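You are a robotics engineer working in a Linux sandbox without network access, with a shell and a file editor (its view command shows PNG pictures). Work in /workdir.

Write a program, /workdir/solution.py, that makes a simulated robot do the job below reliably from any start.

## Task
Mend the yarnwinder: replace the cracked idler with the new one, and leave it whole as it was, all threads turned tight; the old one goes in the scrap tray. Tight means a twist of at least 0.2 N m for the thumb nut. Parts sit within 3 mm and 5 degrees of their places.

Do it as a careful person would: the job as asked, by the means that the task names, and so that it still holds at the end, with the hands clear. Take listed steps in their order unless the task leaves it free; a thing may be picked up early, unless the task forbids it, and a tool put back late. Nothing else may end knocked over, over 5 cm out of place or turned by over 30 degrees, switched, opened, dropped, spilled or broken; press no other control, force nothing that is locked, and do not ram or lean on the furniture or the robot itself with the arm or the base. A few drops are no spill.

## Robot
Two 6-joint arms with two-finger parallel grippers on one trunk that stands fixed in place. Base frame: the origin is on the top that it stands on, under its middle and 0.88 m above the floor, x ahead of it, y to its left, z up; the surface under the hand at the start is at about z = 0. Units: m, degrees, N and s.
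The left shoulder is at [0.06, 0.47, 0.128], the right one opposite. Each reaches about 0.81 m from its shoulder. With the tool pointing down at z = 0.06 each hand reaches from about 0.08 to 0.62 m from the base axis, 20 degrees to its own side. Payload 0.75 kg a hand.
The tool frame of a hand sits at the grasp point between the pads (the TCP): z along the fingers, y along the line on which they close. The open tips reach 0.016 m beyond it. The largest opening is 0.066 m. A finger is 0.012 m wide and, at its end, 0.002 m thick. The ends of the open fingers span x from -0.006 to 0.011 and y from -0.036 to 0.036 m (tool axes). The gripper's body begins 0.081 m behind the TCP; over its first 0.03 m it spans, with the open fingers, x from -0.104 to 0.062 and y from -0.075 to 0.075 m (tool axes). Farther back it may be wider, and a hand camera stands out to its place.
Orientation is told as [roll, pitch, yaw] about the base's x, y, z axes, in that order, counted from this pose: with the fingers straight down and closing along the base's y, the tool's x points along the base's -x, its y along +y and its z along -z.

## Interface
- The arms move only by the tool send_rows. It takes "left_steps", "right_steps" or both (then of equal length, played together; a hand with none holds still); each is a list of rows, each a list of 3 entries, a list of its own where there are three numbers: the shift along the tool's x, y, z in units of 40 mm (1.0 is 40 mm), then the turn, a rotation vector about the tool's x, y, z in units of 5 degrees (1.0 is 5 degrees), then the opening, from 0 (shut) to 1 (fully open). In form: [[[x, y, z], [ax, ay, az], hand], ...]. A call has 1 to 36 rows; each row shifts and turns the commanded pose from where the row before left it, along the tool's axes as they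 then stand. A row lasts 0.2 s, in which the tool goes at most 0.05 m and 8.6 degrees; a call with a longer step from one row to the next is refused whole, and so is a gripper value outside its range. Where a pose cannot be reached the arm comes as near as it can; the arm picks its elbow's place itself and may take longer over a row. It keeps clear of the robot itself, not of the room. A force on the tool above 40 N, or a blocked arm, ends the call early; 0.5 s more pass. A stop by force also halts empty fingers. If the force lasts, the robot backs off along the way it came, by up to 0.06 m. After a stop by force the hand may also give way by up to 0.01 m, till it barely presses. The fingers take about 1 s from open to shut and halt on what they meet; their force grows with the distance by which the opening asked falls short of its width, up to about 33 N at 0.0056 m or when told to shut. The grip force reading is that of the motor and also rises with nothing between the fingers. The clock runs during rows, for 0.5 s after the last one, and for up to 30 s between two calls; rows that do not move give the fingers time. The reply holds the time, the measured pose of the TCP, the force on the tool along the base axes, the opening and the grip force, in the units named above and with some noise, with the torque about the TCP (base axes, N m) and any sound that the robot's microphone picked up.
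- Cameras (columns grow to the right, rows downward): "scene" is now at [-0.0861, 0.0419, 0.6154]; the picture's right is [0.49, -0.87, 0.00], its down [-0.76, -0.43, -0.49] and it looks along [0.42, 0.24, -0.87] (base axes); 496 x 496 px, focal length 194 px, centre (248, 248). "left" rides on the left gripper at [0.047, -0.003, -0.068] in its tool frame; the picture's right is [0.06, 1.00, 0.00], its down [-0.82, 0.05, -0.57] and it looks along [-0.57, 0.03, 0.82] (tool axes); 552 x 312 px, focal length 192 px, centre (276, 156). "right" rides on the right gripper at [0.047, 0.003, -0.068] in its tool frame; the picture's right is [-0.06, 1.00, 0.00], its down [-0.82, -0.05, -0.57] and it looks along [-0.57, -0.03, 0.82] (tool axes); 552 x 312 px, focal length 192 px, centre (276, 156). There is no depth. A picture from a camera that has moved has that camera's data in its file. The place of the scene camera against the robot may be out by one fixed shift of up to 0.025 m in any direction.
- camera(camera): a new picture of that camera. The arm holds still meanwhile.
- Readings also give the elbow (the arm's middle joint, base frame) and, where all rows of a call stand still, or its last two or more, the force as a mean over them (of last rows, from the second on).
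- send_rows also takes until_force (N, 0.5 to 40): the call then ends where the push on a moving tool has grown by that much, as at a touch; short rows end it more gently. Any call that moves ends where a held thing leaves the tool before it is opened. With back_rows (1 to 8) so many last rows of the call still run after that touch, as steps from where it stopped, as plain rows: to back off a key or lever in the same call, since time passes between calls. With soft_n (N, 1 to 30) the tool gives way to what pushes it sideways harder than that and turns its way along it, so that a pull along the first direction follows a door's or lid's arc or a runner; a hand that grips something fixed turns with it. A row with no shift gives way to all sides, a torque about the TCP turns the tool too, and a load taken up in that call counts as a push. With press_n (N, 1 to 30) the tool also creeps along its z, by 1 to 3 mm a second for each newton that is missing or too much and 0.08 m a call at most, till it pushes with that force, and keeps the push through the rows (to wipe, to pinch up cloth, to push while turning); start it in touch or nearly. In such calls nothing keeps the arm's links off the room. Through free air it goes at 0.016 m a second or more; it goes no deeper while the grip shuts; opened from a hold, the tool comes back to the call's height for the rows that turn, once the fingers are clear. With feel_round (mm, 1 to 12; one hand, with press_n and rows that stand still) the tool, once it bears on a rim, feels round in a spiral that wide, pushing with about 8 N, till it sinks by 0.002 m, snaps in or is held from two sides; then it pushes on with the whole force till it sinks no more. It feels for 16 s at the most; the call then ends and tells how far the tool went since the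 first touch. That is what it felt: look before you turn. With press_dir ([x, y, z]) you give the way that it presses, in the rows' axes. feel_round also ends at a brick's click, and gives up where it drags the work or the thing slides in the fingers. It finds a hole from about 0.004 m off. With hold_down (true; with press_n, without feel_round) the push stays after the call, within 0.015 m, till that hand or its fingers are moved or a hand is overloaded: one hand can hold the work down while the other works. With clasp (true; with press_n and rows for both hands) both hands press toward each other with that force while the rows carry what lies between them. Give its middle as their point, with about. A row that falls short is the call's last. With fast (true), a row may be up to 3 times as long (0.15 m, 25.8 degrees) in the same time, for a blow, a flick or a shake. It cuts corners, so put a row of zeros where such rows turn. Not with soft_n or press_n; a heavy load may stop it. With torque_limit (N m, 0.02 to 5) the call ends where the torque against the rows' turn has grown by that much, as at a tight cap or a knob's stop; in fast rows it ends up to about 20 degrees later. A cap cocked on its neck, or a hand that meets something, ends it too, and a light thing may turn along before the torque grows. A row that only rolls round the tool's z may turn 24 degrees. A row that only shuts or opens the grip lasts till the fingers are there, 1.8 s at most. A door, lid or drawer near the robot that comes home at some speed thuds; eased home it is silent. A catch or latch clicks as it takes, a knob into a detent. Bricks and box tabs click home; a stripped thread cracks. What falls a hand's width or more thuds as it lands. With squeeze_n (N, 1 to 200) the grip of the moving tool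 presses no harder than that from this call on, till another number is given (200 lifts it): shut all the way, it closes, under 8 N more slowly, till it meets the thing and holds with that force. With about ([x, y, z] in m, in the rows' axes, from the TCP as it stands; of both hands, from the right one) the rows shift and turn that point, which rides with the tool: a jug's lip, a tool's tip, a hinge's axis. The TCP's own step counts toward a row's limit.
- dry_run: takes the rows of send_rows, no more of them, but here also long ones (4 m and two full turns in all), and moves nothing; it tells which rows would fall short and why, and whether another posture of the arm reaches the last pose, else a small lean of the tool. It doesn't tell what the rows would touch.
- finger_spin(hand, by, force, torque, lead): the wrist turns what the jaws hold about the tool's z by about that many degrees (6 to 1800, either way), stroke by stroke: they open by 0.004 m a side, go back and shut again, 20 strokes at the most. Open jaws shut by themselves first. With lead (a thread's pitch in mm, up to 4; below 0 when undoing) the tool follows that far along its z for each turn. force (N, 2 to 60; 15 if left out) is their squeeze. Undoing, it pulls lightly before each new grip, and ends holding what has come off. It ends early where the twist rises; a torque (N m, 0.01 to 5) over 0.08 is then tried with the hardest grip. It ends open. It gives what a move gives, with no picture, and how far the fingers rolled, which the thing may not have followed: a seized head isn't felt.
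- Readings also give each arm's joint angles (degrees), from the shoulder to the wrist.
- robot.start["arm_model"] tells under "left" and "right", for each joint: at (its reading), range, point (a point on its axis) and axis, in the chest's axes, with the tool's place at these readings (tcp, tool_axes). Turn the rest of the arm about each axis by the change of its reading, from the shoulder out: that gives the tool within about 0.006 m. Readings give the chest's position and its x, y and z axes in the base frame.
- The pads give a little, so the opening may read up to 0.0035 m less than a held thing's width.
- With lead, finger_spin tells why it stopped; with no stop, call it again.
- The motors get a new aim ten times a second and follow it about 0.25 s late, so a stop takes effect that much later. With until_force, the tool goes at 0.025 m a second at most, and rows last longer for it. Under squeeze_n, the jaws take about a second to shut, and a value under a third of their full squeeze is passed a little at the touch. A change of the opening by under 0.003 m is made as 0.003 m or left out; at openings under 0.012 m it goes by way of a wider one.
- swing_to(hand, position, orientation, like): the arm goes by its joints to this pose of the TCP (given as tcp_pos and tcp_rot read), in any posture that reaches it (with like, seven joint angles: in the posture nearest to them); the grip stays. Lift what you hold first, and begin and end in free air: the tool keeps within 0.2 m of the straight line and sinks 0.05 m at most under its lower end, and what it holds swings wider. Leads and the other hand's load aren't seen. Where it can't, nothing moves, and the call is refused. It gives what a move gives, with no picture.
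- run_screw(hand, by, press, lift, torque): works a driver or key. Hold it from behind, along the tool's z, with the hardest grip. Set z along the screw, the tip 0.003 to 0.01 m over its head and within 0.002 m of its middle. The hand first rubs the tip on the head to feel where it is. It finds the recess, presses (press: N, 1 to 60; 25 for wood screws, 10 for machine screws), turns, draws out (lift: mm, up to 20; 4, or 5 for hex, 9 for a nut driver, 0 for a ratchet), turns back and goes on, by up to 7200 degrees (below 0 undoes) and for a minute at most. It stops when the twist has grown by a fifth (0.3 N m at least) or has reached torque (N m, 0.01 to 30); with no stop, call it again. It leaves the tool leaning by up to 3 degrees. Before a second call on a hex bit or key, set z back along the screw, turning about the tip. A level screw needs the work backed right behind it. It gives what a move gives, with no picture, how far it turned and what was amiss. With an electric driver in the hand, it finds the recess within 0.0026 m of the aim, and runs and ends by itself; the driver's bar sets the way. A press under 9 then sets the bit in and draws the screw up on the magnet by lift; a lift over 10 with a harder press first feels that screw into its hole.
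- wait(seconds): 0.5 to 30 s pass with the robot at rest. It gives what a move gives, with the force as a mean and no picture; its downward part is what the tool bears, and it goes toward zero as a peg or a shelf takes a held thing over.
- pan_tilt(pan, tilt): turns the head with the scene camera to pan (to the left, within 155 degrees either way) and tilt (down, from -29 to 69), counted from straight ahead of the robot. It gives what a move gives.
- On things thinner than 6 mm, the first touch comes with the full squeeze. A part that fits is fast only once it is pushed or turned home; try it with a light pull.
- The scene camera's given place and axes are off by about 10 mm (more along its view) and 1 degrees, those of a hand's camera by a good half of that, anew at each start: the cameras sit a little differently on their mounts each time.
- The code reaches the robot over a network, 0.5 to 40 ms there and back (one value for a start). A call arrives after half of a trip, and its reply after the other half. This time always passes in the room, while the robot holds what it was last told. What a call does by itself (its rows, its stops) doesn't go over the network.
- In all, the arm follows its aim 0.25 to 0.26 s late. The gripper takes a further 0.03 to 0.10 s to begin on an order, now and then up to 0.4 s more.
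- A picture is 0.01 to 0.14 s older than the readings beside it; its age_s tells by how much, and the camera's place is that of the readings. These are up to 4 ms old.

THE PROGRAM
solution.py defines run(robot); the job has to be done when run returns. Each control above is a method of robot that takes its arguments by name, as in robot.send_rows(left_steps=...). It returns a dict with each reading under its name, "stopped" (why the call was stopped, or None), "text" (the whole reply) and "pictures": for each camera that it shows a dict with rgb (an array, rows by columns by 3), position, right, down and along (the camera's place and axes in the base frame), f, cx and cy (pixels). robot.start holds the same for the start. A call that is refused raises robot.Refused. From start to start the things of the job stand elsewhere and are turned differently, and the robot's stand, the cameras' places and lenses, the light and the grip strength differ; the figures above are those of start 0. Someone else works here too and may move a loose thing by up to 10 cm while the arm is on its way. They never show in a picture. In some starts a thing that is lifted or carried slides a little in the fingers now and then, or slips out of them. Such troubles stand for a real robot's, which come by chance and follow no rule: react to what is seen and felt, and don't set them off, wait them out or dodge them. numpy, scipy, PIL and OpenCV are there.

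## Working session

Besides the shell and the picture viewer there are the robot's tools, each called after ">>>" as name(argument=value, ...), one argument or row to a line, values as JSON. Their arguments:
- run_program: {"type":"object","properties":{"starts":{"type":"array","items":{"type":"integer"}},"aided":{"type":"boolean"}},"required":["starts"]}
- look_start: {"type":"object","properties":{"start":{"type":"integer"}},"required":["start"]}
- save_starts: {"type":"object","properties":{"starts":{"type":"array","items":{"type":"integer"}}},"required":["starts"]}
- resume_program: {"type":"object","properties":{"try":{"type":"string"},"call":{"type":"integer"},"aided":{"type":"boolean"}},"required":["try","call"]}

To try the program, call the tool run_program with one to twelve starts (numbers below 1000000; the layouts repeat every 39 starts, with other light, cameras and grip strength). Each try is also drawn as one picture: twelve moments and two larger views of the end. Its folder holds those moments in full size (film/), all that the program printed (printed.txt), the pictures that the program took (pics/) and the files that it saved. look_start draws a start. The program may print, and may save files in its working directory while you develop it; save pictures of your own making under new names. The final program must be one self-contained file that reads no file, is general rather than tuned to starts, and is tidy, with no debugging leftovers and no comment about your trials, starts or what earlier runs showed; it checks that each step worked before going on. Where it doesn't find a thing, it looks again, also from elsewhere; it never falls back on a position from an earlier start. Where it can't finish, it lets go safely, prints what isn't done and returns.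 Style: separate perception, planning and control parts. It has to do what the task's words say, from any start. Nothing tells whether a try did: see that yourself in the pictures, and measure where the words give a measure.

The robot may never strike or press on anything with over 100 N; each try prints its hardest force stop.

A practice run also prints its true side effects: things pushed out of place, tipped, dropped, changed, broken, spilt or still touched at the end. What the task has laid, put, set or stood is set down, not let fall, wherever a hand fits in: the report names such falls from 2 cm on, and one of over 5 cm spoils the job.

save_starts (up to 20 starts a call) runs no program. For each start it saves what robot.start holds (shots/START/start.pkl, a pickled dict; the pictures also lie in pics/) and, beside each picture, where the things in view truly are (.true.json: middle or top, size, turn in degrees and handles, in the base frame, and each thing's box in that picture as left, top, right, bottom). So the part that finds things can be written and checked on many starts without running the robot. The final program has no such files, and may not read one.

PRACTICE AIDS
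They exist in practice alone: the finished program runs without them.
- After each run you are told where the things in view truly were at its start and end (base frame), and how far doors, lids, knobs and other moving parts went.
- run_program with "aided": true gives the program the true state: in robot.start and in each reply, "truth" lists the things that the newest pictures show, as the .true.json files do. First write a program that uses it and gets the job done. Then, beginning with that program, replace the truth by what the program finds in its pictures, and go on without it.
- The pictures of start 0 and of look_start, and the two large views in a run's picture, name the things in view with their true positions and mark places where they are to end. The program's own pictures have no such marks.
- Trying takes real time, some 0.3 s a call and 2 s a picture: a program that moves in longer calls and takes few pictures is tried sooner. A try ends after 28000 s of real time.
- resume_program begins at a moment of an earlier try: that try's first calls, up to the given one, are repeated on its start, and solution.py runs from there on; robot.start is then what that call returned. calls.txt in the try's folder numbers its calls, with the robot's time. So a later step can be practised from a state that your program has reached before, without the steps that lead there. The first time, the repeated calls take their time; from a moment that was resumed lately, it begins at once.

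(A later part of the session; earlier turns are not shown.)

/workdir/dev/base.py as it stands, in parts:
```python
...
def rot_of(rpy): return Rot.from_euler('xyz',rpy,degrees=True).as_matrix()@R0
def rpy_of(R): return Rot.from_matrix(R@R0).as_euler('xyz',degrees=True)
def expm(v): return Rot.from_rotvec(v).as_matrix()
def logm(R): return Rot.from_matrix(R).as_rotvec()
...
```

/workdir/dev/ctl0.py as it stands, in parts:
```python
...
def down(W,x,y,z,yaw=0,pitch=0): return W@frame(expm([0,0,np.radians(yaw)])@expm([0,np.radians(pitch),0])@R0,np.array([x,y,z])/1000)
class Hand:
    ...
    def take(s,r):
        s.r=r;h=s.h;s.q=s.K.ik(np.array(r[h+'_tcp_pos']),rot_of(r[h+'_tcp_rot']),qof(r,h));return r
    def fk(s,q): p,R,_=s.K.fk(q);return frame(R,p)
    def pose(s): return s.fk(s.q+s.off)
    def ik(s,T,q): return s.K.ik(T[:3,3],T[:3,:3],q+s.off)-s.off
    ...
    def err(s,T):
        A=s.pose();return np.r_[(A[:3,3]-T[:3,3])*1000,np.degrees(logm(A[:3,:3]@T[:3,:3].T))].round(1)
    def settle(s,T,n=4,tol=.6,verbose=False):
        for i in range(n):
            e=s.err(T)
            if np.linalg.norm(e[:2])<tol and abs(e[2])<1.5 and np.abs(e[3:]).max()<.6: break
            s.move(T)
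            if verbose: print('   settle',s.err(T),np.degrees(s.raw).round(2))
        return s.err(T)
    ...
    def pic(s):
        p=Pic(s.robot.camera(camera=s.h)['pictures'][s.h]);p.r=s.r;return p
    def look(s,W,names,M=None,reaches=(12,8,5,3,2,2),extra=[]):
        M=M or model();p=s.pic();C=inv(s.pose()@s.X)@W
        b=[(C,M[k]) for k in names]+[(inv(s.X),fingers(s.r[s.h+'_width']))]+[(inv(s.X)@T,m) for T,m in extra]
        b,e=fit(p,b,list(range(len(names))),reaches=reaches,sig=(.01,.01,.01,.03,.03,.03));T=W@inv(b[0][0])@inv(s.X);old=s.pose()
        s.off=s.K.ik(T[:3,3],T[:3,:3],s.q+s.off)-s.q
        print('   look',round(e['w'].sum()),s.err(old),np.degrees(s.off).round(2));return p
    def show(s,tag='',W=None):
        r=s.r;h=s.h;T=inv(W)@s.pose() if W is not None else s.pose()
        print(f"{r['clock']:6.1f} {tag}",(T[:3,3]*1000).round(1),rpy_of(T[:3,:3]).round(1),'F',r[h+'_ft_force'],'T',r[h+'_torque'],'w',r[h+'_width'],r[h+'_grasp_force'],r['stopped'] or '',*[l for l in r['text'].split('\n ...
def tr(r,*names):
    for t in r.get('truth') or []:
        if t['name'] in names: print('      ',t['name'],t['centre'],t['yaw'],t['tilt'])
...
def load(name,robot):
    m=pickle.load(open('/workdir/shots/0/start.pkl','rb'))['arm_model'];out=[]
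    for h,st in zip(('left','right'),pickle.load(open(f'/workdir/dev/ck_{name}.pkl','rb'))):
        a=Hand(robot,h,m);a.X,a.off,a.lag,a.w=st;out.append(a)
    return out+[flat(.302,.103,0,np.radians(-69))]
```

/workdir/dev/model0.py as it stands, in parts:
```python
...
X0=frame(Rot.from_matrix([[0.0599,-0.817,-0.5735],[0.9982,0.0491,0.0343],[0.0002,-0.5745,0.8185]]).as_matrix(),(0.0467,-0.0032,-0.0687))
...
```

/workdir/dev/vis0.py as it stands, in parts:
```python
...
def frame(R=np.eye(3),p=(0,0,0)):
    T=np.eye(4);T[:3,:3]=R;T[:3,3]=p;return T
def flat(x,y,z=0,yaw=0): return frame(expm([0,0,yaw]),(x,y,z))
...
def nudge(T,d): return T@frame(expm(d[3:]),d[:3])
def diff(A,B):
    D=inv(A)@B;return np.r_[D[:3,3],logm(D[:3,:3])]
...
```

>>> resume_program(
  try="012_start0",
  call=36,
  aided=true,
)

```text
start 0: the program ran to its end; ended at 375 s after 63 calls; force stops 0; side effects: none; picture: runs/013_start0/film.png
truly, at the start (base frame, m): yarnwinder base middle [0.306, 0.093, 0.059], turned -69.0 degrees; drive wheel middle [0.282, 0.155, 0.043], turned -69.0 degrees; new idler middle [0.215, 0.28, 0.008], turned -80.0 degrees; wheel cover middle [0.3, 0.108, 0.051], turned -69.0 degrees; thumb nut middle [0.302, 0.103, 0.062], turned -69.0 degrees; winder crank middle [0.274, 0.176, 0.087], turned -69.0 degrees; winding cone middle [0.319, 0.06, 0.099], turned -69.0 degrees; cracked idler middle [0.302, 0.103, 0.035], turned -69.0 degrees; scrap tray top [0.348, 0.327, 0.004], turned -82.0 degrees; scrap tray middle [0.348, 0.327, 0.014], turned -82.0 degrees; bag sealer plug middle [0.393, -0.57, 0.085], turned -90.0 degrees; stapler arm middle [0.25, 0.499, 0.041], turned to -0.0 degrees (shut 0.0, open 9.0); paste pot middle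 [0.51, 0.4, 0.015], turned -90.0 degrees; stapler middle [0.25, 0.5, 0.016], turned -90.0 degrees; mount board card middle [0.45, 0.52, 0.002], turned -90.0 degrees; kitchen scale tare button middle [0.214, -0.425, 0.019], slid to -0.0 (shut 0.0, open 0.002)
truly, at the end (base frame, m): yarnwinder base middle [0.306, 0.093, 0.059], turned -69.0 degrees; new idler middle [0.215, 0.28, 0.008], turned -80.0 degrees; wheel cover middle [0.3, 0.108, 0.051], turned -70.0 degrees; thumb nut middle [0.302, 0.103, 0.069], turned 126.0 degrees; winder crank middle [0.274, 0.176, 0.087], turned -69.0 degrees; winding cone middle [0.318, 0.059, 0.099], turned -69.0 degrees; scrap tray top [0.348, 0.327, 0.004], turned -82.0 degrees; yarnwinder leaflet middle [0.53, 0.145, 0.133], turned -90.0 degrees; scrap tray middle [0.348, 0.327, 0.014], turned -82.0 degrees; carded fat quarter middle [0.25, -0.14, 0.008], turned 0.0 degrees; rolled tape measure middle [0.39, -0.15, 0.009], turned 90.0 degrees; bag sealer plug middle [0.393, -0.57, 0.085], turned -90.0 degrees; kitchen scale tare button middle [0.214, -0.425, 0.019], slid to -0.0 (shut 0.0, open 0.002); kitchen scale middle [0.3, -0.37, 0.009], turned -90.0 degrees; button blank middle [0.566, -0.103, 0.009], turned 90.0 degrees; button blank middle [0.566, -0.15, 0.009], turned 90.0 degrees
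truly, parts that move: stapler arm turns from 0 (shut) to 9 (open) degrees: -0 at the start, -0 to -0 on the way, -0 at the end; kitchen scale tare button slides from 0 (shut) to 2 (open) mm: -0 at the start, -0 to -0 on the way, -0 at the end
  83.6 706 [ 1.3  0.4 80.2] [ 0.1 -0.8 20. ] F [3.5, -4.9, 0.5] T [0.2, -0.01, -0.05] w 0.0355 0.1 
       thumb nut [0.302, 0.103, 0.064] -89.0 0
 102.9 946 [-0.7  3.8 73.1] [ 0.2  0.8 20.1] F [-0.6, 4.3, 8.7] T [-0.08, 0.14, -0.13] w 0.0355 0.0 
       thumb nut [0.302, 0.103, 0.065] 155.0 0
 122.9 1186 [-3.  -4.4 74.9] [-0.2  0.5 20.1] F [0.1, 1.6, -2.9] T [-0.28, -0.29, -0.03] w 0.0363 0.0 
       thumb nut [0.302, 0.103, 0.066] -33.0 0
 142.9 1426 [-0.4  0.3 73.3] [ 0.2  0.8 20.1] F [-0.9, 2.4, 3.6] T [0.04, 0.19, -0.06] w 0.0363 0.1 
       thumb nut [0.302, 0.103, 0.067] -155.0 0
 162.6 1666 [ 0.3  0.8 81.7] [-0.1 -0.1 20.4] F [3.3, -3.8, -2.2] T [0.14, 0.11, -0.05] w 0.0355 0.0 
       thumb nut [0.302, 0.103, 0.067] 78.0 0
 181.5 1906 [ 0.4 -0.1 83.3] [-0.1 -0.3 20.4] F [-0.5, 0.7, -4.5] T [-0.36, -0.18, -0.03] w 0.0359 0.1 
       thumb nut [0.302, 0.103, 0.068] -49.0 0
 201.0 2146 [ 0.8  0.5 84.8] [-0.3 -0.6 20.1] F [4.8, -5.9, 1.2] T [0.36, 0.14, -0.1] w 0.0359 0.0 
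       thumb nut [0.302, 0.103, 0.069] -174.0 0
 221.1 2386 [-1.5 -0.6 73.7] [ 0.3  1.3 20.1] F [2.4, -2.7, 3.7] T [0.32, 0.21, -0.05] w 0.0359 0.1 
       thumb nut [0.301, 0.103, 0.069] 59.0 0
 240.4 2626 [ 1.7  0.9 83.3] [ 0.1 -0.5 20.1] F [0.8, -1.6, -3.8] T [0.0, -0.04, -0.06] w 0.0363 0.1 
       thumb nut [0.302, 0.103, 0.069] -64.0 0
 258.6 2866 [ 2.1  0.2 85.5] [ 0.1 -0.9 20. ] F [8.8, -11.0, 0.2] T [0.31, 0.15, -0.05] w 0.0355 0.1 
       thumb nut [0.302, 0.103, 0.069] 168.0 0
 278.3 3106 [-2.  -0.5 75.4] [ 0.1  1.3 20.1] F [-2.0, 3.3, 1.3] T [-0.1, 0.08, -0.01] w 0.0359 0.1 
       thumb nut [0.302, 0.103, 0.069] 39.0 0
 297.4 3346 [ 1.9 -0.5 84.7] [ 0.2 -0.7 19.7] F [10.6, -14.0, 0.7] T [0.29, 0.12, -0.08] w 0.0359 0.1 
       thumb nut [0.302, 0.103, 0.069] -87.0 0
 317.1 3586 [-2.2 -0.2 78.7] [-0.1  1.1 20.1] F [-3.0, 3.8, -0.2] T [-0.22, -0.16, 0.05] w 0.0363 0.0 
       thumb nut [0.301, 0.103, 0.069] 145.0 0
 335.9 3826 [-2.  -0.9 85. ] [ 0.1 -0.4 20.1] F [4.9, -7.2, -1.3] T [0.21, 0.23, -0.06] w 0.0359 0.0 
       thumb nut [0.302, 0.103, 0.069] 9.0 0
 355.4 4066 [ 0.9  0.8 80.7] [-0.2  0.3 20.2] F [-1.1, 3.6, 0.8] T [-0.22, 0.0, 0.02] w 0.0359 0.1 
       thumb nut [0.301, 0.103, 0.069] -113.0 0
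 374.1 4306 [-1.8 -1.4 85.1] [ 0.1 -0.2 20.1] F [0.0, 3.1, -5.3] T [-0.29, -0.32, -0.05] w 0.0359 0.1 
       thumb nut [0.302, 0.103, 0.069] 126.0 0
```

```bash
cd /workdir && cat > t6.py <<'E'
import sys; sys.path.insert(0,'/workdir/dev')
from ctl0 import *
import glob
def track(run,h='left',C=None,model=None):
    log=pickle.load(open(glob.glob(f'/workdir/runs/{run}*')[0]+'/log.pkl','rb'));st=log[0][2]
    K=Kin((model or st['arm_model'])[h]);M=lambda r:frame(rot_of(r[h+'_tcp_rot']),r[h+'_tcp_pos'])
    C=M(st) if C is None else C;out=[]
    for n,kw,r in log[1:]:
        if 'clock' not in r: continue
        for d,a,w in kw.get(h+'_steps',[]): C=nudge(C,np.r_[np.array(d)*.04,np.radians(a)*5])
        if r['stopped']: C=M(r)
        q=K.ik(M(r)[:3,3],M(r)[:3,:3],qof(r,h));qc=K.ik(C[:3,3],C[:3,:3],q);out.append((r['clock'],np.degrees(q),np.degrees(qc-q),r))
    return out,C
if __name__=='__main__':
  for run in sys.argv[1:]:
    o,C=track(run);print(run);last=o[0][1]
    for t,q,l,r in o: print(f'{t:6.1f}',' | '.join(f'{a:6.2f} {b:5.2f}' for a,b in zip(q-last,l)));last=q
E
python3 t6.py 010 012
```

```text
010
   3.5   0.00 -0.08 |   0.00  0.52 |   0.00 -0.81 |   0.00  0.79 |   0.00  0.13 |   0.00 -0.69
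   4.8   1.01  0.19 |   9.67  0.38 |  -4.09 -0.56 |   0.77  0.67 |  -5.94 -0.54 |   0.15  0.06
   6.2   0.17  0.09 |   1.79  0.14 |   7.14  0.82 |   0.04  0.48 |  -9.37 -0.79 |   0.12  0.26
   7.1   0.11 -0.15 |   0.02 -1.97 |   1.31  0.91 |  -0.30  0.68 |  -0.42 -0.84 |   0.75 -0.18
   7.8  -0.19 -0.21 |  -0.85 -2.25 |   0.20  0.80 |   0.06  0.83 |  -0.14 -0.75 |  -0.31 -0.33
   8.5  -0.05 -0.22 |  -0.50 -2.01 |   0.10 -0.04 |   0.10  0.87 |  -0.08 -0.39 |  -0.17 -0.30
  12.8  -0.06 -0.16 |  -0.04 -1.97 |  -0.29  0.25 |   0.24  0.63 |   0.18 -0.57 |  -0.20 -0.09
  13.6   0.06  0.10 |  -0.00 -0.02 |   0.02 -0.03 |  -0.10  0.32 |  -0.03 -0.19 |  -0.03  0.35
  14.3   0.07  0.03 |  -0.03  0.16 |   0.07 -0.61 |  -0.30  0.52 |   0.28  0.24 |   0.56  0.05
  15.1  -0.05 -0.16 |   0.18  0.09 |  -0.73 -0.75 |   0.06  0.66 |   0.77  0.24 |  -0.11 -0.13
  15.8  -0.05 -0.15 |   0.02 -1.95 |  -0.56 -0.60 |   0.07  0.73 |   0.65 -0.07 |  -0.03 -0.29
  16.6  -0.02 -0.11 |  -0.01 -2.15 |  -0.19 -0.69 |  -0.00  0.79 |   0.21  0.06 |  -0.01 -0.44
  17.3   0.01  0.08 |  -0.06 -2.35 |  -0.40 -0.58 |   0.00  0.86 |   0.47 -0.06 |  -0.16 -0.43
  18.0  -0.01  0.13 |  -0.01 -2.59 |  -0.17 -0.70 |   0.00  0.92 |   0.19  0.09 |  -0.10 -0.33
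  18.9   0.10  0.07 |  -0.06 -2.83 |  -0.71 -0.28 |   0.02  0.97 |   0.68 -0.23 |  -0.05 -0.08
  20.2  -0.01 -0.17 |  -0.10 -3.02 |   0.13  0.05 |   0.02  1.02 |  -0.13 -0.21 |   0.08 -0.01
  20.9  -0.06 -0.17 |  -0.03 -3.23 |  -0.02 -0.97 |  -0.01  1.06 |   0.03  0.41 |   0.15 -0.07
  22.2   0.00 -0.16 |  -0.31 -3.17 |  -0.86 -0.69 |   0.03  1.06 |   0.97  0.14 |   0.06 -0.33
  22.9  -0.02 -0.13 |  -0.22 -2.94 |  -0.17 -0.56 |   0.04  1.03 |   0.20  0.30 |  -0.01 -0.45
  23.8   0.03 -0.09 |  -0.14 -0.93 |  -0.34 -0.83 |   0.37  0.62 |   0.28  0.39 |  -0.40 -0.15
  24.5  -0.07 -0.01 |   0.06 -0.69 |  -0.36 -0.79 |  -0.24  0.46 |   0.46  0.29 |  -0.01  0.14
  25.3   0.15  0.01 |   0.14 -0.61 |  -0.49 -0.64 |  -0.38  0.68 |   0.55  0.11 |   0.64 -0.21
  26.0   0.01 -0.25 |   0.07 -0.64 |  -0.25 -0.36 |  -0.01  0.92 |   0.29  0.17 |  -0.27 -0.29
  27.2  -0.04  0.00 |  -0.10  0.00 |  -9.15  0.00 |   0.54  0.00 |   8.16  0.00 |   0.01  0.00
012
   3.5   0.00 -0.08 |   0.00  0.52 |   0.00 -0.81 |   0.00  0.79 |   0.00  0.13 |   0.00 -0.69
   4.8   0.01 -0.09 |   0.08  0.44 |  -0.15 -0.66 |   0.00  0.79 |   0.09  0.04 |  -0.19 -0.50
   6.3  -0.17 -0.20 |   0.33  0.48 |  20.01  0.31 |   0.59  0.88 | -20.94 -0.51 |  -1.00 -0.13
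   7.5   0.08 -0.23 |   3.89  0.72 |   3.30  0.30 |   0.02  1.03 |  -7.17 -0.53 |   0.73 -0.42
   8.4  -0.10 -0.18 |   0.00 -1.07 |  -0.67 -0.06 |   0.18  0.97 |   0.30 -0.38 |  -0.05 -0.53
   9.1  -0.01  0.08 |   0.05 -1.20 |   0.01  0.69 |   0.11  0.66 |  -0.03 -0.65 |  -0.06 -0.59
   9.8   0.02  0.15 |  -0.14 -1.19 |   0.82  0.22 |   0.04  0.45 |  -0.64 -0.12 |  -0.64 -0.01
  10.6   0.06  0.17 |  -0.06 -1.13 |   0.05 -0.59 |  -0.29  0.53 |   0.11  0.30 |   0.79 -0.22
  11.4   0.02  0.15 |  -0.00 -1.13 |  -0.29 -0.30 |  -0.14  0.66 |   0.48 -0.18 | -17.49 -0.72
  12.7  -0.00  0.15 |  -0.01 -1.12 |   0.00 -0.30 |   0.16  0.50 |  -0.00 -0.18 |  -0.47 -0.25
  13.5   0.11  0.04 |  -0.02 -1.10 |   0.02 -0.32 |  -0.26  0.75 |  -0.04 -0.14 |   0.51  0.23
  14.2  -0.03  0.07 |   0.00 -1.10 |   0.00 -0.32 |   0.07  0.68 |   0.00 -0.14 |   0.74  0.49
  15.0   0.03  0.04 |   0.02 -1.12 |  -0.04 -0.29 |  -0.08  0.76 |   0.05 -0.19 |   0.97  0.52
  15.7  -0.03  0.06 |  -0.01 -1.11 |   0.02 -0.31 |   0.06  0.70 |  -0.03 -0.16 |   1.04  0.48
  16.4   0.00  0.06 |   0.01 -1.12 |  -0.04 -0.26 |  -0.04  0.75 |   0.07 -0.23 |  16.02  0.45
  17.1   0.02  0.04 |  -0.02 -1.10 |   0.02 -0.27 |  -0.09  0.86 |  -0.01 -0.23 |  16.28  0.16
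  20.8  -0.07  0.11 |   0.05 -1.15 |  -0.19 -0.08 |   0.08  0.78 |  -0.08 -0.14 |   0.29 -0.13
  24.4  -0.00  0.11 |  -0.03 -1.12 |  -0.04 -0.05 |  -0.01  0.79 |  -0.12 -0.02 |  -0.30  0.17
  28.1   0.01  0.09 |  -0.08 -1.04 |   0.03 -0.08 |  -0.02  0.81 |  -0.05  0.03 |   0.12  0.06
  31.7   0.01  0.09 |  -0.09 -0.95 |   0.08 -0.15 |   0.01  0.80 |   0.02  0.01 |  -0.19  0.25
  35.7  -0.02  0.11 |   0.00 -0.95 |  -0.06 -0.09 |   0.00  0.80 |   0.07 -0.06 |  -0.12  0.37
  39.8  -0.04  0.15 |  -0.07 -0.88 |   0.07 -0.16 |   0.09  0.71 |  -0.13  0.07 |   0.32  0.05
  43.5   0.11  0.04 |   0.04 -0.92 |  -0.21  0.04 |  -0.21  0.92 |   0.37 -0.30 |   0.21 -0.16
  47.4  -0.05  0.09 |  -0.05 -0.87 |   0.01  0.04 |   0.09  0.83 |  -0.16 -0.15 |  -0.20  0.04
  51.3  -0.00  0.10 |  -0.07 -0.80 |   0.06 -0.02 |  -0.01  0.84 |  -0.09 -0.06 |   0.10 -0.06
  54.9   0.01  0.09 |   0.00 -0.80 |  -0.05  0.03 |   0.00  0.84 |   0.05 -0.11 |  -0.09  0.03
  58.6  -0.01  0.10 |  -0.02 -0.78 |  -0.03  0.06 |  -0.01  0.85 |   0.04 -0.15 |   0.20 -0.16
  62.5  -0.03  0.13 |  -0.04 -0.75 |  -0.05  0.10 |   0.12  0.72 |   0.18 -0.33 |  -0.17  0.01
```

```bash
cd /workdir && cat > dev/ctl1.py <<'E'
from ctl0 import *
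class Arm(Hand):
    def __init__(s,robot,h='left',model=None):
        super().__init__(robot,h,model);s.C=s.fk(s.q)
        s.mid=np.zeros(6);s.band=np.radians([.15,1.1,.55,.2,.35,.2]);s.P=np.tile(np.diag(np.radians([.5,.15])**2),(6,1,1));s.dir=np.zeros(6)
    def send(s,poses,ws=None,**kw):
        rows=[]
        for i,B in enumerate(poses):
            d=diff(s.C,B);rows.append([list(d[:3]/.04),list(np.degrees(d[3:])/5),s.w if ws is None else ws[i]]);s.C=B
        if ws is not None: s.w=ws[-1]
        r=s.take(s.robot.send_rows(**{s.h+'_steps':rows},**kw))
        if r['stopped']: s.C=s.fk(s.q);print('STOP',r['stopped'][:90])
        return r
    def qc(s): return s.K.ik(s.C[:3,3],s.C[:3,:3],s.q)
    def lagd(s): return np.degrees(s.qc()-s.q).round(2)
    def swing(s,T):
        q=s.ik(T,s.q);C=s.fk(q)
        s.take(s.robot.swing_to(hand=s.h,position=list(C[:3,3]),orientation=list(rpy_of(C[:3,:3])),like=list(np.insert(np.degrees(q),2,0))));s.C=C
    def move(s,T,v=.025,tol=np.radians(.05),learn=True,**kw):
        A=s.pose();d=T[:3,3]-A[:3,3];rv=logm(A[:3,:3].T@T[:3,:3]);n=int(max(1,np.ceil(np.linalg.norm(d)/v),np.ceil(np.degrees(np.linalg.norm(rv))/5)))
        q=q0=s.q;sg=np.zeros(6);cmds=[];run=np.zeros(6)
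        for i in range(1,n+1):
            q1=s.ik(frame(A[:3,:3]@expm(rv*i/n),A[:3,3]+d*i/n),q);m=np.abs(q1-q)>tol/n;new=np.where(m,np.sign(q1-q),sg)
            run=np.where(new==sg,run,0)+np.abs(q1-q);sg=new;cmds.append(s.fk(q1+s.mid+sg*s.band));q=q1
        for k in range(0,n,30): r=s.send(cmds[k:k+30],**kw)
        if learn and not r['stopped']:
            lag=s.qc()-s.q
            for j in range(6):
                s.P[j,0,0]+=np.radians(.03)**2+(np.linalg.norm(d)*np.radians(.7))**2
                if sg[j] and run[j]>np.radians(.25):
                    H=np.array([1,sg[j]]);K=s.P[j]@H/(H@s.P[j]@H+np.radians(.15)**2);e=lag[j]-s.mid[j]-sg[j]*s.band[j]
                    s.mid[j]+=K[0]*e;s.band[j]+=K[1]*e;s.P[j]-=np.outer(K,H@s.P[j])
        s.dir=sg;s.raw=s.qc()-s.q;return r
    def relax(s): return s.send([s.fk(s.q+s.mid)])
    def grip(s,w,still=0,**kw): return s.send([s.C]*(1+still),[w]*(1+still),**kw)
    def state(s): print('   mid',np.degrees(s.mid).round(2),'band',np.degrees(s.band).round(2),'lag',s.lagd())
def save(name,*hands): pickle.dump([{k:v for k,v in h.__dict__.items() if k not in('robot','r')} for h in hands],open(f'/workdir/dev/ck_{name}.pkl','wb'))
def load(name,robot):
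    out=[]
    for d in pickle.load(open(f'/workdir/dev/ck_{name}.pkl','rb')):
        a=Arm.__new__(Arm);a.__dict__.update(d);a.robot=robot;a.take(robot.start);out.append(a)
    return out
def setup0(robot):
    st=pickle.load(open('/workdir/shots/0/start.pkl','rb'))
    a=Arm(robot,model=st['arm_model']);a.X=nudge(X0,pickle.load(open('/workdir/dev/fp.pkl','rb'))[1][0]);a.off=np.radians([.87,.9,-.9,-3.9,1.95,.45])
    return a,flat(.302,.103,0,np.radians(-69))
W0=flat(.302,.103,0,np.radians(-69));I4=np.eye(4)
E
cat > solution.py <<'E'
import sys; sys.path.insert(0,'/workdir/dev')
from ctl1 import *
@wrap
def run(robot):
    a,W=setup0(robot);ALL=['base','cover','crank','cone','nut']
    a.swing(down(W,0,0,230));a.state();a.look(W,ALL);a.grip(.6);a.move(down(W,-5,0,120));a.state();a.look(W,ALL)
    T=down(W,0,0,76);a.move(T);a.state();print(a.err(T));a.look(W,ALL);print(a.settle(T,tol=.8));a.relax();print(a.err(T));a.state()
    turned=0
    for k in range(18):
        B=a.fk(a.ik(down(W,0,0,76+turned/360*1.25),a.q)+a.mid);Rz=lambda d:nudge(B,np.radians([0,0,0,0,0,d]))
        if k==0: a.send([Rz(0),Rz(-20)],[.54]*2)
        a.send([Rz(d) for d in [-20,0,20,20,20,20,20,0,-20,-20,-20,-20]*3],([.54]*3+[0]*7+[.54]*2)*3);turned+=120
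        if k%3==2: print(turned,a.err(down(W,0,0,76+turned/360*1.25,20)))
    T=down(W,0,0,83);a.move(T);print(a.settle(T,tol=.8));a.grip(0,3);a.pic()
    a.move(down(W,0,0,105),v=.005);a.state();tr(robot.camera(camera='left'),'thumb nut')
    a.move(down(W,0,0,170));a.move(down(I4,150,180,170,-69));a.move(down(I4,150,180,40,-69));a.state();a.move(down(I4,150,180,21,-69),v=.005);a.show();a.state();a.grip(.6,2);a.move(down(I4,150,180,60,-69));tr(robot.camera(camera='left'),'thumb nut')
    a.move(down(I4,150,180,170,-69));a.grip(1);a.move(down(W,0,0,170));a.look(W,ALL[:4]);a.move(down(W,0,0,100));a.look(W,ALL[:4])
    save('c',a);print('calls',len(robot.log)-1)
    T=down(W,0,0,62);a.move(T,v=.01);print(a.settle(T,tol=.8));a.look(W,ALL[:4]);a.grip(0,3);a.show('shut',W)
    for z in (65,70,75,80,85,95,120):
        a.move(down(W,0,0,z),v=.003);a.show('lift',W);a.state()
    tr(robot.camera(camera='left'),'yarnwinder base','winding cone','wheel cover','winder crank','drive wheel');robot.camera(camera='scene')
E
```

```text
(no output)
```

>>> run_program(
  starts=[0],
  aided=true,
)

```text
start 0: the program crashed; ended at 196 s after 38 calls; force stops 3, the hardest at 40 N; side effects: mend nut is still touched; picture: runs/014_start0/film.png
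truly, at the start (base frame, m): yarnwinder base middle [0.306, 0.093, 0.059], turned -69.0 degrees; drive wheel middle [0.282, 0.155, 0.043], turned -69.0 degrees; new idler middle [0.215, 0.28, 0.008], turned -80.0 degrees; wheel cover middle [0.3, 0.108, 0.051], turned -69.0 degrees; thumb nut middle [0.302, 0.103, 0.062], turned -69.0 degrees; winder crank middle [0.274, 0.176, 0.087], turned -69.0 degrees; winding cone middle [0.319, 0.06, 0.099], turned -69.0 degrees; cracked idler middle [0.302, 0.103, 0.035], turned -69.0 degrees; scrap tray top [0.348, 0.327, 0.004], turned -82.0 degrees; scrap tray middle [0.348, 0.327, 0.014], turned -82.0 degrees; bag sealer plug middle [0.393, -0.57, 0.085], turned -90.0 degrees; stapler arm middle [0.25, 0.499, 0.041], turned to -0.0 degrees (shut 0.0, open 9.0); paste pot middle [0.51, 0.4, 0.015], turned -90.0 degrees; stapler middle [0.25, 0.5, 0.016], turned -90.0 degrees; mount board card middle [0.45, 0.52, 0.002], turned -90.0 degrees; kitchen scale tare button middle [0.214, -0.425, 0.019], slid to -0.0 (shut 0.0, open 0.002)
truly, at the end (base frame, m): yarnwinder base middle [0.283, 0.108, 0.059], turned -75.0 degrees; new idler middle [0.215, 0.28, 0.008], turned -80.0 degrees; wheel cover middle [0.279, 0.123, 0.051], turned -75.0 degrees; thumb nut middle [0.281, 0.118, 0.069], turned -144.0 degrees; winder crank middle [0.26, 0.193, 0.087], turned -74.0 degrees; winding cone middle [0.293, 0.073, 0.099], turned -74.0 degrees; scrap tray top [0.348, 0.327, 0.004], turned -82.0 degrees; scrap tray middle [0.348, 0.327, 0.014], turned -82.0 degrees; yarnwinder leaflet middle [0.53, 0.145, 0.133], turned -90.0 degrees; carded fat quarter middle [0.25, -0.14, 0.008], turned 0.0 degrees; bag sealer plug middle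 [0.393, -0.57, 0.085], turned -90.0 degrees; rolled tape measure middle [0.39, -0.15, 0.009], turned 90.0 degrees; kitchen scale tare button middle [0.214, -0.425, 0.019], slid to -0.0 (shut 0.0, open 0.002); kitchen scale middle [0.3, -0.37, 0.009], turned -90.0 degrees; button blank middle [0.566, -0.103, 0.009], turned 90.0 degrees; paste pot middle [0.51, 0.4, 0.015], turned -90.0 degrees
truly, parts that move: stapler arm turns from 0 (shut) to 9 (open) degrees: -0 at the start, -0 to -0 on the way, -0 at the end; kitchen scale tare button slides from 0 (shut) to 2 (open) mm: -0 at the start, -0 to -0 on the way, -0 at the end
0.   0.   0. ] [ 0.73  0.63 -0.62 -3.88  1.85  0.44]
[-0.1 -0.1  0.5 -0.  -0.1  0. ]
[-0.5  0.7  0.5  0.2 -0.1  0. ]
   mid [ 0.   -1.16 -0.22  0.   -0.1   0.07] band [0.15 1.   0.53 0.2  0.36 0.14] lag [-0.   -1.12 -0.27  0.05 -0.28  0.04]
360 [ 0.7  0.2  0.3 -0.1 -0.3  0.2]
720 [ 0.6  0.4  0.  -0.2 -0.2  0.2]
1080 [ 0.9 -0.   0.3 -0.1 -0.3  0.1]
1440 [ 0.4  0.3 -0.2 -0.2 -0.2 -0. ]
1800 [ 0.5 -0.3  0.4 -0.3 -0.2 -0. ]
2160 [ 0.8  0.3  0.1 -0.2 -0.2  0.1]
[-0.4 -0.5 -0.2 -0.2  0.1  0.2]
   mid [ 0.   -1.85 -0.73  0.    0.13  0.03] band [0.15 1.53 0.92 0.2  0.54 0.16] lag [ 0.2  -3.67 -1.86 -0.06  0.77 -0.13]
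       thumb nut [0.3, 0.108, 0.074] -134.0 2
STOP stopped in row 2 (left hand): the force on the tool passed its limit at 40 N (the readings
STOP stopped in row 3 (left hand): the force on the tool passed its limit at 40 N (the readings
   mid [ 0.   -3.09 -0.83  0.    0.07  0.03] band [0.15 2.2  0.97 0.2  0.5  0.16] lag [0. 0. 0. 0. 0. 0.]
STOP stopped in row 3 (left hand): the force on the tool passed its limit at 40 N (the readings
Traceback (most recent call last):
  File "/workdir/dev/ctl0.py", line 59, in run
    try: main(robot)
         ~~~~^^^^^^^
  File "solution.py", line 16, in run
    a.move(down(W,0,0,170));a.move(down(I4,150,180,170,-69));a.move(down(I4,150,180,40,-69));a.state();a.move(down(I4,150,180,21,-69),v=.005);a.show();a.state();a.grip(.6,2);a.move(down(I4,150,180,60,-69));tr(robot.camera(camera='left'),'thumb nut')
                                                                                                       ~~~~~~^^^^^^^^^^^^^^^^^^^^^^^^^^^^^^^^
  File "/workdir/dev/ctl1.py", line 25, in move
    for k in range(0,n,30): r=s.send(cmds[k:k+30],**kw)
                              ~~~~~~^^^^^^^^^^^^^^^^^^^
  File "/workdir/dev/ctl1.py", line 11, in send
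    r=s.take(s.robot.send_rows(**{s.h+'_steps':rows},**kw))
             ~~~~~~~~~~~~~~~~~^^^^^^^^^^^^^^^^^^^^^^^^^^^^
  File "/workdir/dev/base.py", line 15, in g
    r=f(**kw); s.log.append((n,kw,r)); return r
Refused: row 1 steps farther than a row can; nothing moved
```

```bash
cd /workdir && head -32 runs/014_start0/printed.txt; python3 mont.py 014 -r 1 -s 1.2 -c 2 -o v/a.png
```

```text
   mid [0. 0. 0. 0. 0. 0.] band [0.15 1.1  0.55 0.2  0.35 0.2 ] lag [ 0.31  0.04 -1.18  0.03 -0.04 -0.21]
   look 272 [ 0.4 -0.5 -0.2  0.1 -0.   0.1] [ 0.89  1.1  -1.15 -3.97  2.08  0.52]
   mid [ 0.   -1.2  -0.34  0.   -0.03  0.13] band [0.15 0.99 0.52 0.2  0.35 0.19] lag [-0.18 -0.31  0.15  0.27 -0.39 -0.04]
   look 244 [ 0.1  1.4  1.3 -0.2 -0.   0.1] [ 0.75  0.7  -0.79 -3.89  1.92  0.44]
   mid [ 0.   -1.16 -0.22  0.   -0.1   0.07] band [0.15 1.   0.53 0.2  0.36 0.14] lag [ 0.08 -0.12  0.44  0.1  -0.54  0.19]
[ 0.3 -0.9  1.9 -0.1 -0.2  0. ]
   look 158 [-0.2  0.6 -0.3  0.   0.   0. ] [ 0.73  0.63 -0.62 -3.88  1.85  0.44]
[-0.1 -0.1  0.5 -0.  -0.1  0. ]
[-0.5  0.7  0.5  0.2 -0.1  0. ]
   mid [ 0.   -1.16 -0.22  0.   -0.1   0.07] band [0.15 1.   0.53 0.2  0.36 0.14] lag [-0.   -1.12 -0.27  0.05 -0.28  0.04]
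360 [ 0.7  0.2  0.3 -0.1 -0.3  0.2]
720 [ 0.6  0.4  0.  -0.2 -0.2  0.2]
1080 [ 0.9 -0.   0.3 -0.1 -0.3  0.1]
1440 [ 0.4  0.3 -0.2 -0.2 -0.2 -0. ]
1800 [ 0.5 -0.3  0.4 -0.3 -0.2 -0. ]
2160 [ 0.8  0.3  0.1 -0.2 -0.2  0.1]
[-0.4 -0.5 -0.2 -0.2  0.1  0.2]
   mid [ 0.   -1.85 -0.73  0.    0.13  0.03] band [0.15 1.53 0.92 0.2  0.54 0.16] lag [ 0.2  -3.67 -1.86 -0.06  0.77 -0.13]
       thumb nut [0.3, 0.108, 0.074] -134.0 2
STOP stopped in row 2 (left hand): the force on the tool passed its limit at 40 N (the readings
STOP stopped in row 3 (left hand): the force on the tool passed its limit at 40 N (the readings
   mid [ 0.   -3.09 -0.83  0.    0.07  0.03] band [0.15 2.2  0.97 0.2  0.5  0.16] lag [0. 0. 0. 0. 0. 0.]
STOP stopped in row 3 (left hand): the force on the tool passed its limit at 40 N (the readings
Traceback (most recent call last):
  File "/workdir/dev/ctl0.py", line 59, in run
    try: main(robot)
         ~~~~^^^^^^^
  File "solution.py", line 16, in run
```

```bash
cd /workdir && python3 - <<'E'
s=open('dev/ctl1.py').read()
s=s.replace("    def relax(s)","""    def load(s):
        lag=s.qc()-s.q-s.mid;ex=lag-np.clip(lag,-s.band,s.band);J=s.K.fk(s.q)[2]
        return ex[1]*137/J[2,1]
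    def ease(s,T,lim=3,step=.002,tag=None,W=None):
        for i in range(80):
            A=s.pose();d=T[2,3]-A[2,3]
            if i==0: z=A[2,3];g=np.sign(d)
            z=z+np.clip(T[2,3]-z,-step,step);B=T.copy();B[2,3]=z;s.move(B,learn=False)
            if tag: print('  ',tag,round(z*1000,1),s.err(B),s.lagd(),s.load().round(1))
            if s.load()*g>lim: return False
            if abs(z-T[2,3])<1e-6: return True
    def relax(s)""")
open('dev/ctl1.py','w').write(s)
E
cat > solution.py <<'E'
import sys; sys.path.insert(0,'/workdir/dev')
from ctl1 import *
@wrap
def run(robot):
    a,W=setup0(robot);ALL=['base','cover','crank','cone','nut']
    a.swing(down(W,0,0,230));a.look(W,ALL);a.grip(.6);a.move(down(W,-5,0,120));a.look(W,ALL)
    T=down(W,0,0,76);a.move(T);a.look(W,ALL);print(a.settle(T,tol=.8));a.relax()
    turned=0
    for k in range(20):
        B=a.fk(a.ik(down(W,0,0,76+min(7.3,turned/360*1.25)),a.q)+a.mid);Rz=lambda d:nudge(B,np.radians([0,0,0,0,0,d]))
        if k==0: a.send([Rz(0),Rz(-20)],[.54]*2)
        a.send([Rz(d) for d in [-20,0,20,20,20,20,20,0,-20,-20,-20,-20]*3],([.54]*3+[0]*7+[.54]*2)*3);turned+=120
    a.send([Rz(d) for d in [-20,0,20,20,20,20,20,0,0]],[.54]*3+[0]*6);tr(robot.camera(camera='left'),'thumb nut')
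    save('b',a);print('calls',len(robot.log)-1)
    if not a.ease(down(W,0,0,95),tag='up'): return
    a.move(down(W,0,0,170));a.move(down(I4,150,180,170,-69));a.move(down(I4,150,180,40,-69));a.state();a.ease(down(I4,150,180,10,-69),lim=2,step=.004,tag='dn');a.relax();a.grip(.6,2);a.move(down(I4,150,180,60,-69));tr(robot.camera(camera='left'),'thumb nut')
    a.move(down(I4,150,180,170,-69));a.grip(1);a.move(down(W,0,0,170));a.look(W,ALL[:4]);a.move(down(W,0,0,100));a.look(W,ALL[:4])
    save('c',a);print('calls',len(robot.log)-1)
    T=down(W,0,0,62);a.move(T,v=.01);print(a.settle(T,tol=.8));a.look(W,ALL[:4]);a.grip(0,3);a.show('shut',W)
    if not a.ease(down(W,0,0,100),tag='up',lim=5,step=.003): return
    a.move(down(W,0,0,130));a.state()
    tr(robot.camera(camera='left'),'yarnwinder base','winding cone','wheel cover','winder crank','drive wheel');robot.camera(camera='scene')
    save('d',a);print('calls',len(robot.log)-1)
E
```

```text
(no output)
```

>>> run_program(
  starts=[0],
  aided=true,
)

```text
start 0: the program ran to its end; ended at 240 s after 66 calls; force stops 0; side effects: mend cover is still touched; picture: runs/015_start0/film.png
truly, at the start (base frame, m): yarnwinder base middle [0.306, 0.093, 0.059], turned -69.0 degrees; drive wheel middle [0.282, 0.155, 0.043], turned -69.0 degrees; new idler middle [0.215, 0.28, 0.008], turned -80.0 degrees; wheel cover middle [0.3, 0.108, 0.051], turned -69.0 degrees; thumb nut middle [0.302, 0.103, 0.062], turned -69.0 degrees; winder crank middle [0.274, 0.176, 0.087], turned -69.0 degrees; winding cone middle [0.319, 0.06, 0.099], turned -69.0 degrees; cracked idler middle [0.302, 0.103, 0.035], turned -69.0 degrees; scrap tray top [0.348, 0.327, 0.004], turned -82.0 degrees; scrap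 tray middle [0.348, 0.327, 0.014], turned -82.0 degrees; bag sealer plug middle [0.393, -0.57, 0.085], turned -90.0 degrees; stapler arm middle [0.25, 0.499, 0.041], turned to -0.0 degrees (shut 0.0, open 9.0); paste pot middle [0.51, 0.4, 0.015], turned -90.0 degrees; stapler middle [0.25, 0.5, 0.016], turned -90.0 degrees; mount board card middle [0.45, 0.52, 0.002], turned -90.0 degrees; kitchen scale tare button middle [0.214, -0.425, 0.019], slid to -0.0 (shut 0.0, open 0.002)
truly, at the end (base frame, m): yarnwinder base middle [0.306, 0.094, 0.059], turned -69.0 degrees; new idler middle [0.215, 0.28, 0.008], turned -80.0 degrees; wheel cover middle [0.3, 0.109, 0.055], turned -69.0 degrees; thumb nut middle [0.154, 0.182, 0.007], turned 81.0 degrees; winder crank middle [0.274, 0.177, 0.09], turned -69.0 degrees; winding cone middle [0.319, 0.06, 0.102], turned -69.0 degrees; cracked idler middle [0.302, 0.103, 0.035], turned -69.0 degrees; scrap tray top [0.348, 0.327, 0.004], turned -82.0 degrees; yarnwinder leaflet middle [0.53, 0.145, 0.133], turned -90.0 degrees; scrap tray middle [0.348, 0.327, 0.014], turned -82.0 degrees; carded fat quarter middle [0.25, -0.14, 0.008], turned 0.0 degrees; rolled tape measure middle [0.39, -0.15, 0.009], turned 90.0 degrees; bag sealer plug middle [0.393, -0.57, 0.085], turned -90.0 degrees; kitchen scale tare button middle [0.214, -0.425, 0.019], slid to -0.0 (shut 0.0, open 0.002); kitchen scale middle [0.3, -0.37, 0.009], turned -90.0 degrees; button blank middle [0.566, -0.103, 0.009], turned 90.0 degrees
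truly, parts that move: stapler arm turns from 0 (shut) to 9 (open) degrees: -0 at the start, -0 to -0 on the way, -0 at the end; kitchen scale tare button slides from 0 (shut) to 2 (open) mm: -0 at the start, -0 to -0 on the way, -0 at the end
   look 271 [ 0.8 -0.2 -0.1  0.1  0.   0.2] [ 0.82  1.14 -1.23 -3.96  2.17  0.64]
   look 240 [-0.4  1.2  1.8 -0.2 -0.  -0.1] [ 0.73  0.68 -0.91 -3.87  2.11  0.46]
   look 151 [-0.3  0.6 -0.  -0.  -0.1 -0. ] [ 0.73  0.53 -0.66 -3.89  1.95  0.45]
[ 0.3  0.1  1.2 -0.  -0.2  0.3]
       thumb nut [0.302, 0.104, 0.069] 80.0 0
calls 31
   up 86.1 [-0.   0.2 -1.4 -0.1 -0.1 -0.2] [ 0.   -0.24 -0.92  0.22  0.55  0.16] -0.2
   up 88.1 [-0.   0.4 -1.1 -0.2 -0.1 -0.2] [ 0.03 -2.11 -1.04 -0.    0.65  0.17] -0.0
   up 90.1 [-0.4  0.7 -2.4 -0.1  0.  -0.2] [ 0.03 -1.25 -1.09 -0.05  0.62  0.18] -0.0
   up 92.1 [-0.3  1.8 -3.1  0.3  0.  -0.2] [ 0.04 -2.29 -1.15 -0.07  0.46  0.19] 0.2
   up 94.1 [-0.4  1.6 -3.2  0.3  0.1  0.2] [ 0.04 -2.39 -1.03  0.27  0.33 -0.22] 0.7
   up 95.0 [ 0.2  1.1 -2.7  0.3  0.1  0.2] [ 0.07 -2.49 -0.77  0.27  0.18 -0.31] 1.3
   mid [ 0.02 -0.95 -0.33  0.   -0.05 -0.06] band [-0.01  0.9   0.7   0.2   0.45 -0.12] lag [ 0.11 -0.07  0.18  0.12 -0.45  0.27]
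   dn 34.2 [ 1.3  1.6 -0.9  0.3  0.  -0.3] [ 0.3  -0.16  0.29  0.27 -0.61  0.33] -0.0
   dn 30.2 [ 0.3  2.1 -1.  -0.  -0.   0.2] [ 0.14  0.14 -0.13  0.26 -0.17 -0.26] -1.5
   dn 26.2 [ 0.3 -0.8  0.3 -0.6 -0.   0.1] [ 0.12  0.15 -1.23 -0.01  0.02  0.19] -1.5
   dn 22.2 [ 1.1  1.1 -0.5 -0.2 -0.3 -0.2] [ 0.15  0.16 -0.03  0.05 -0.02 -0.  ] -1.6
   dn 18.2 [ 1.5 -1.6  3.5 -0.6 -0.2 -0. ] [ 0.18  0.47 -0.85  0.2  -0.6   0.02] -4.0
       thumb nut [0.154, 0.182, 0.007] 81.0 0
   look 235 [-1.1 -2.  -1.8  0.2  0.1 -0.1] [ 0.99  0.94 -0.93 -3.9   2.04  0.62]
   look 203 [ 1.2  0.9  1.7 -0.3 -0.1 -0. ] [ 0.76  0.63 -0.78 -3.83  1.89  0.34]
calls 55
[ 0.2 -0.5  1.2  0.2  0.1  0.2]
   look 168 [ 0.   0.2 -1.6  0.1 -0.2  0.1] [ 0.82  0.7  -0.58 -4.02  1.59  0.6 ]
 237.1 shut [ 0.6  0.4 62. ] [0.2 0.  0.1] F [2.3, -3.6, -0.7] T [0.26, 0.31, -0.05] w 0.0534 32.5 
   up 65.0 [ 0.3 -0.5 -0.9  0.3  0.1  0.2] [-0.25 -2.2  -0.78  0.31  0.14 -0.45] 2.0
   up 68.0 [-0.2 -0.3 -4.   0.4  0.1  0.2] [-0.2  -2.42  0.39  0.34  0.56 -0.51] 3.1
   up 71.0 [ 0.1 -0.2 -5.   0.5  0.4  0.2] [-0.2  -2.65 -0.91  0.18  0.39 -0.39] 4.4
   up 74.0 [ 0.2 -0.1 -7.5  0.5  0.4  0.1] [-0.09 -2.83 -0.41 -0.02  0.79 -0.28] 5.4
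```

```bash
cd /workdir && head -28 runs/015_start0/printed.txt; python3 mont.py 015 -r 1 -s 1.2 -c 2 -o v/a.png
```

```text
   look 271 [ 0.8 -0.2 -0.1  0.1  0.   0.2] [ 0.82  1.14 -1.23 -3.96  2.17  0.64]
   look 240 [-0.4  1.2  1.8 -0.2 -0.  -0.1] [ 0.73  0.68 -0.91 -3.87  2.11  0.46]
   look 151 [-0.3  0.6 -0.  -0.  -0.1 -0. ] [ 0.73  0.53 -0.66 -3.89  1.95  0.45]
[ 0.3  0.1  1.2 -0.  -0.2  0.3]
       thumb nut [0.302, 0.104, 0.069] 80.0 0
calls 31
   up 86.1 [-0.   0.2 -1.4 -0.1 -0.1 -0.2] [ 0.   -0.24 -0.92  0.22  0.55  0.16] -0.2
   up 88.1 [-0.   0.4 -1.1 -0.2 -0.1 -0.2] [ 0.03 -2.11 -1.04 -0.    0.65  0.17] -0.0
   up 90.1 [-0.4  0.7 -2.4 -0.1  0.  -0.2] [ 0.03 -1.25 -1.09 -0.05  0.62  0.18] -0.0
   up 92.1 [-0.3  1.8 -3.1  0.3  0.  -0.2] [ 0.04 -2.29 -1.15 -0.07  0.46  0.19] 0.2
   up 94.1 [-0.4  1.6 -3.2  0.3  0.1  0.2] [ 0.04 -2.39 -1.03  0.27  0.33 -0.22] 0.7
   up 95.0 [ 0.2  1.1 -2.7  0.3  0.1  0.2] [ 0.07 -2.49 -0.77  0.27  0.18 -0.31] 1.3
   mid [ 0.02 -0.95 -0.33  0.   -0.05 -0.06] band [-0.01  0.9   0.7   0.2   0.45 -0.12] lag [ 0.11 -0.07  0.18  0.12 -0.45  0.27]
   dn 34.2 [ 1.3  1.6 -0.9  0.3  0.  -0.3] [ 0.3  -0.16  0.29  0.27 -0.61  0.33] -0.0
   dn 30.2 [ 0.3  2.1 -1.  -0.  -0.   0.2] [ 0.14  0.14 -0.13  0.26 -0.17 -0.26] -1.5
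   dn 26.2 [ 0.3 -0.8  0.3 -0.6 -0.   0.1] [ 0.12  0.15 -1.23 -0.01  0.02  0.19] -1.5
   dn 22.2 [ 1.1  1.1 -0.5 -0.2 -0.3 -0.2] [ 0.15  0.16 -0.03  0.05 -0.02 -0.  ] -1.6
   dn 18.2 [ 1.5 -1.6  3.5 -0.6 -0.2 -0. ] [ 0.18  0.47 -0.85  0.2  -0.6   0.02] -4.0
       thumb nut [0.154, 0.182, 0.007] 81.0 0
   look 235 [-1.1 -2.  -1.8  0.2  0.1 -0.1] [ 0.99  0.94 -0.93 -3.9   2.04  0.62]
   look 203 [ 1.2  0.9  1.7 -0.3 -0.1 -0. ] [ 0.76  0.63 -0.78 -3.83  1.89  0.34]
calls 55
[ 0.2 -0.5  1.2  0.2  0.1  0.2]
   look 168 [ 0.   0.2 -1.6  0.1 -0.2  0.1] [ 0.82  0.7  -0.58 -4.02  1.59  0.6 ]
 237.1 shut [ 0.6  0.4 62. ] [0.2 0.  0.1] F [2.3, -3.6, -0.7] T [0.26, 0.31, -0.05] w 0.0534 32.5 
   up 65.0 [ 0.3 -0.5 -0.9  0.3  0.1  0.2] [-0.25 -2.2  -0.78  0.31  0.14 -0.45] 2.0
   up 68.0 [-0.2 -0.3 -4.   0.4  0.1  0.2] [-0.2  -2.42  0.39  0.34  0.56 -0.51] 3.1
   up 71.0 [ 0.1 -0.2 -5.   0.5  0.4  0.2] [-0.2  -2.65 -0.91  0.18  0.39 -0.39] 4.4
```

```bash
cd /workdir && for r in 004 005 006 007 008; do echo == $r; wc -l runs/${r}_start0/calls.txt; tail -n +3 runs/${r}_start0/solution.py | cut -c1-200 | head -14; done; cat plot.py
```

```text
== 004
26 runs/004_start0/calls.txt
R0=np.diag([-1.,1.,-1.])
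def rot_of(rpy): return Rot.from_euler('xyz',rpy,degrees=True).as_matrix()@R0
LOG=[]
def run(robot):
    print(os.getcwd(), os.path.exists('/workdir/shots'), sys.version, os.cpu_count())
    print([a for a in dir(robot) if not a.startswith('_')])
    st=robot.start
    T={t['name']:t for t in st['truth']}
    cur={'r':st}
    cmd=[np.array(st['left_tcp_pos']),rot_of(st['left_tcp_rot'])]
    def go(p,rpy,w=1.0,**kw):
        p=np.array(p,float);R=rot_of(rpy)
        p0,Ra=cmd
        rv=Rot.from_matrix(Ra.T@R).as_rotvec()
== 005
68 runs/005_start0/calls.txt
def run(robot):
    robot=Rec(robot)
    try: main(robot)
    finally: robot.save()
def main(robot):
    st=robot.start
    T={t['name']:t for t in st['truth']}
    a=Arm(robot);K=Kin(st['arm_model']['left'])
    n=np.array(T['thumb nut']['centre']);yaw=T['thumb nut']['yaw']
    def rep(tag):
        p,R=a.pose();q0=qof(a.r);q=K.ik(p,R,q0);qc=K.ik(a.p,a.R,q0)
        J=K.fk(q)[2];tau=J.T@np.r_[a.r['left_ft_force'],a.r['left_torque']]
        print(f"{a.r['clock']:5.1f}",tag,'dp',np.round((p-a.p)*1000,1),'q',np.round(np.degrees(q),2),'err',np.round(np.degrees(qc-q),2),'tau',np.round(tau,2))
    a.go([0.28,0.2,0.27],[0,0,0]);rep('a')
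== 006
72 runs/006_start0/calls.txt
def run(robot):
    robot=Rec(robot)
    try: main(robot)
    finally: robot.save()
def main(robot):
    st=robot.start
    T={t['name']:t for t in st['truth']}
    a=Arm(robot);b=Arm(robot,'right')
    n=np.array(T['thumb nut']['centre']);yaw=T['thumb nut']['yaw']
    a.go([0.25,0.2,0.27],[0,0,0])
    a.go([0.20,0.0,0.2],[0,0,-90]);a.go([0.13,0.12,0.2],[0,0,-90])
    a.go([0.13,0.12,0.04],[0,10,-90])
    for w in (1,0.8,0.6,0.4,0.2,0.0,1):
        a.grip(w);robot.wait(seconds=0.5);robot.camera(camera='left')
== 007
40 runs/007_start0/calls.txt
@wrap
def run(robot):
    a,W=setup0(robot);ALL=['base','cover','crank','cone','nut']
    a.move(down(W,-100,0,260));a.move(down(W,47,0,175));print(a.settle(down(W,47,0,175),verbose=True));a.look(W,ALL)
    T=down(W,47,0,120);a.move(T);print(a.err(T));a.settle(T,verbose=True);a.look(W,ALL);a.settle(T,verbose=True)
    a.grip(0,3);a.show('shut',W);p=a.pic()
    for i in range(14):
        a.take(robot.send_rows(left_steps=[[[0,0,-.125],[0,0,0],0]]));a.show('pull',W)
        if i%2: tr(robot.camera(camera='left'),'yarnwinder base','winding cone')
== 008
209 runs/008_start0/calls.txt
@wrap
def run(robot):
    a,W=setup0(robot)
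    a.move(down(W,-100,0,260));a.move(down(W,-50,-110,200));a.move(down(W,-50,-110,90))
    c=a.q+a.lag;rec=[]
    def step(d,n=1,still=0):
        nonlocal c
        a.lag=c-a.q
        a.play([c+d*(i+1)/n for i in range(n)],still=still);c=c+d
        rec.append(np.r_[a.r['clock'],np.degrees(c),np.degrees(a.q),a.r['left_ft_force'],a.r['left_torque']])
    u=np.radians([.05,.12,.1,.08,.08,.05])
    for s in [1]*40+[-1]*60+[1]*40: step(u*s)
    for k in range(3):
        for s in [1]*4+[-1]*4: step(u*s*10,4)
import cv2,numpy as np
def panel(curves,w=600,h=300,title=''):
    im=np.full((h,w,3),255,np.uint8);X=np.concatenate([c[0] for c in curves]);Y=np.concatenate([c[1] for c in curves])
    x0,x1,y0,y1=X.min(),X.max()+1e-9,Y.min(),Y.max()+1e-9
    f=lambda x,y:(int(45+(x-x0)/(x1-x0)*(w-55)),int(h-20-(y-y0)/(y1-y0)*(h-40)))
    for t in np.linspace(0,1,5):
        y=y0+t*(y1-y0);x=x0+t*(x1-x0);cv2.line(im,f(x0,y),f(x1,y),(220,)*3);cv2.putText(im,'%.2f'%y,(0,f(x0,y)[1]),0,.4,(0,0,0));cv2.putText(im,'%.1f'%x,(f(x,y0)[0]-20,h-4),0,.4,(0,0,0))
    for (x,y),col in zip(curves,[(200,0,0),(0,0,220),(0,150,0),(0,150,200),(150,0,150),(0,0,0)]*5):
        P=[f(a,b) for a,b in zip(x,y)];cv2.polylines(im,[np.array(P)],False,col,1,cv2.LINE_AA)
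        for p in P: cv2.circle(im,p,2,col,-1)
    cv2.putText(im,title,(50,14),0,.5,(0,0,0));return im
def grid(ims,cols,out='v/a.png'):
    while len(ims)%cols: ims.append(ims[0]*0+255)
    cv2.imwrite(out,np.vstack([np.hstack(ims[r:r+cols]) for r in range(0,len(ims),cols)]))
```

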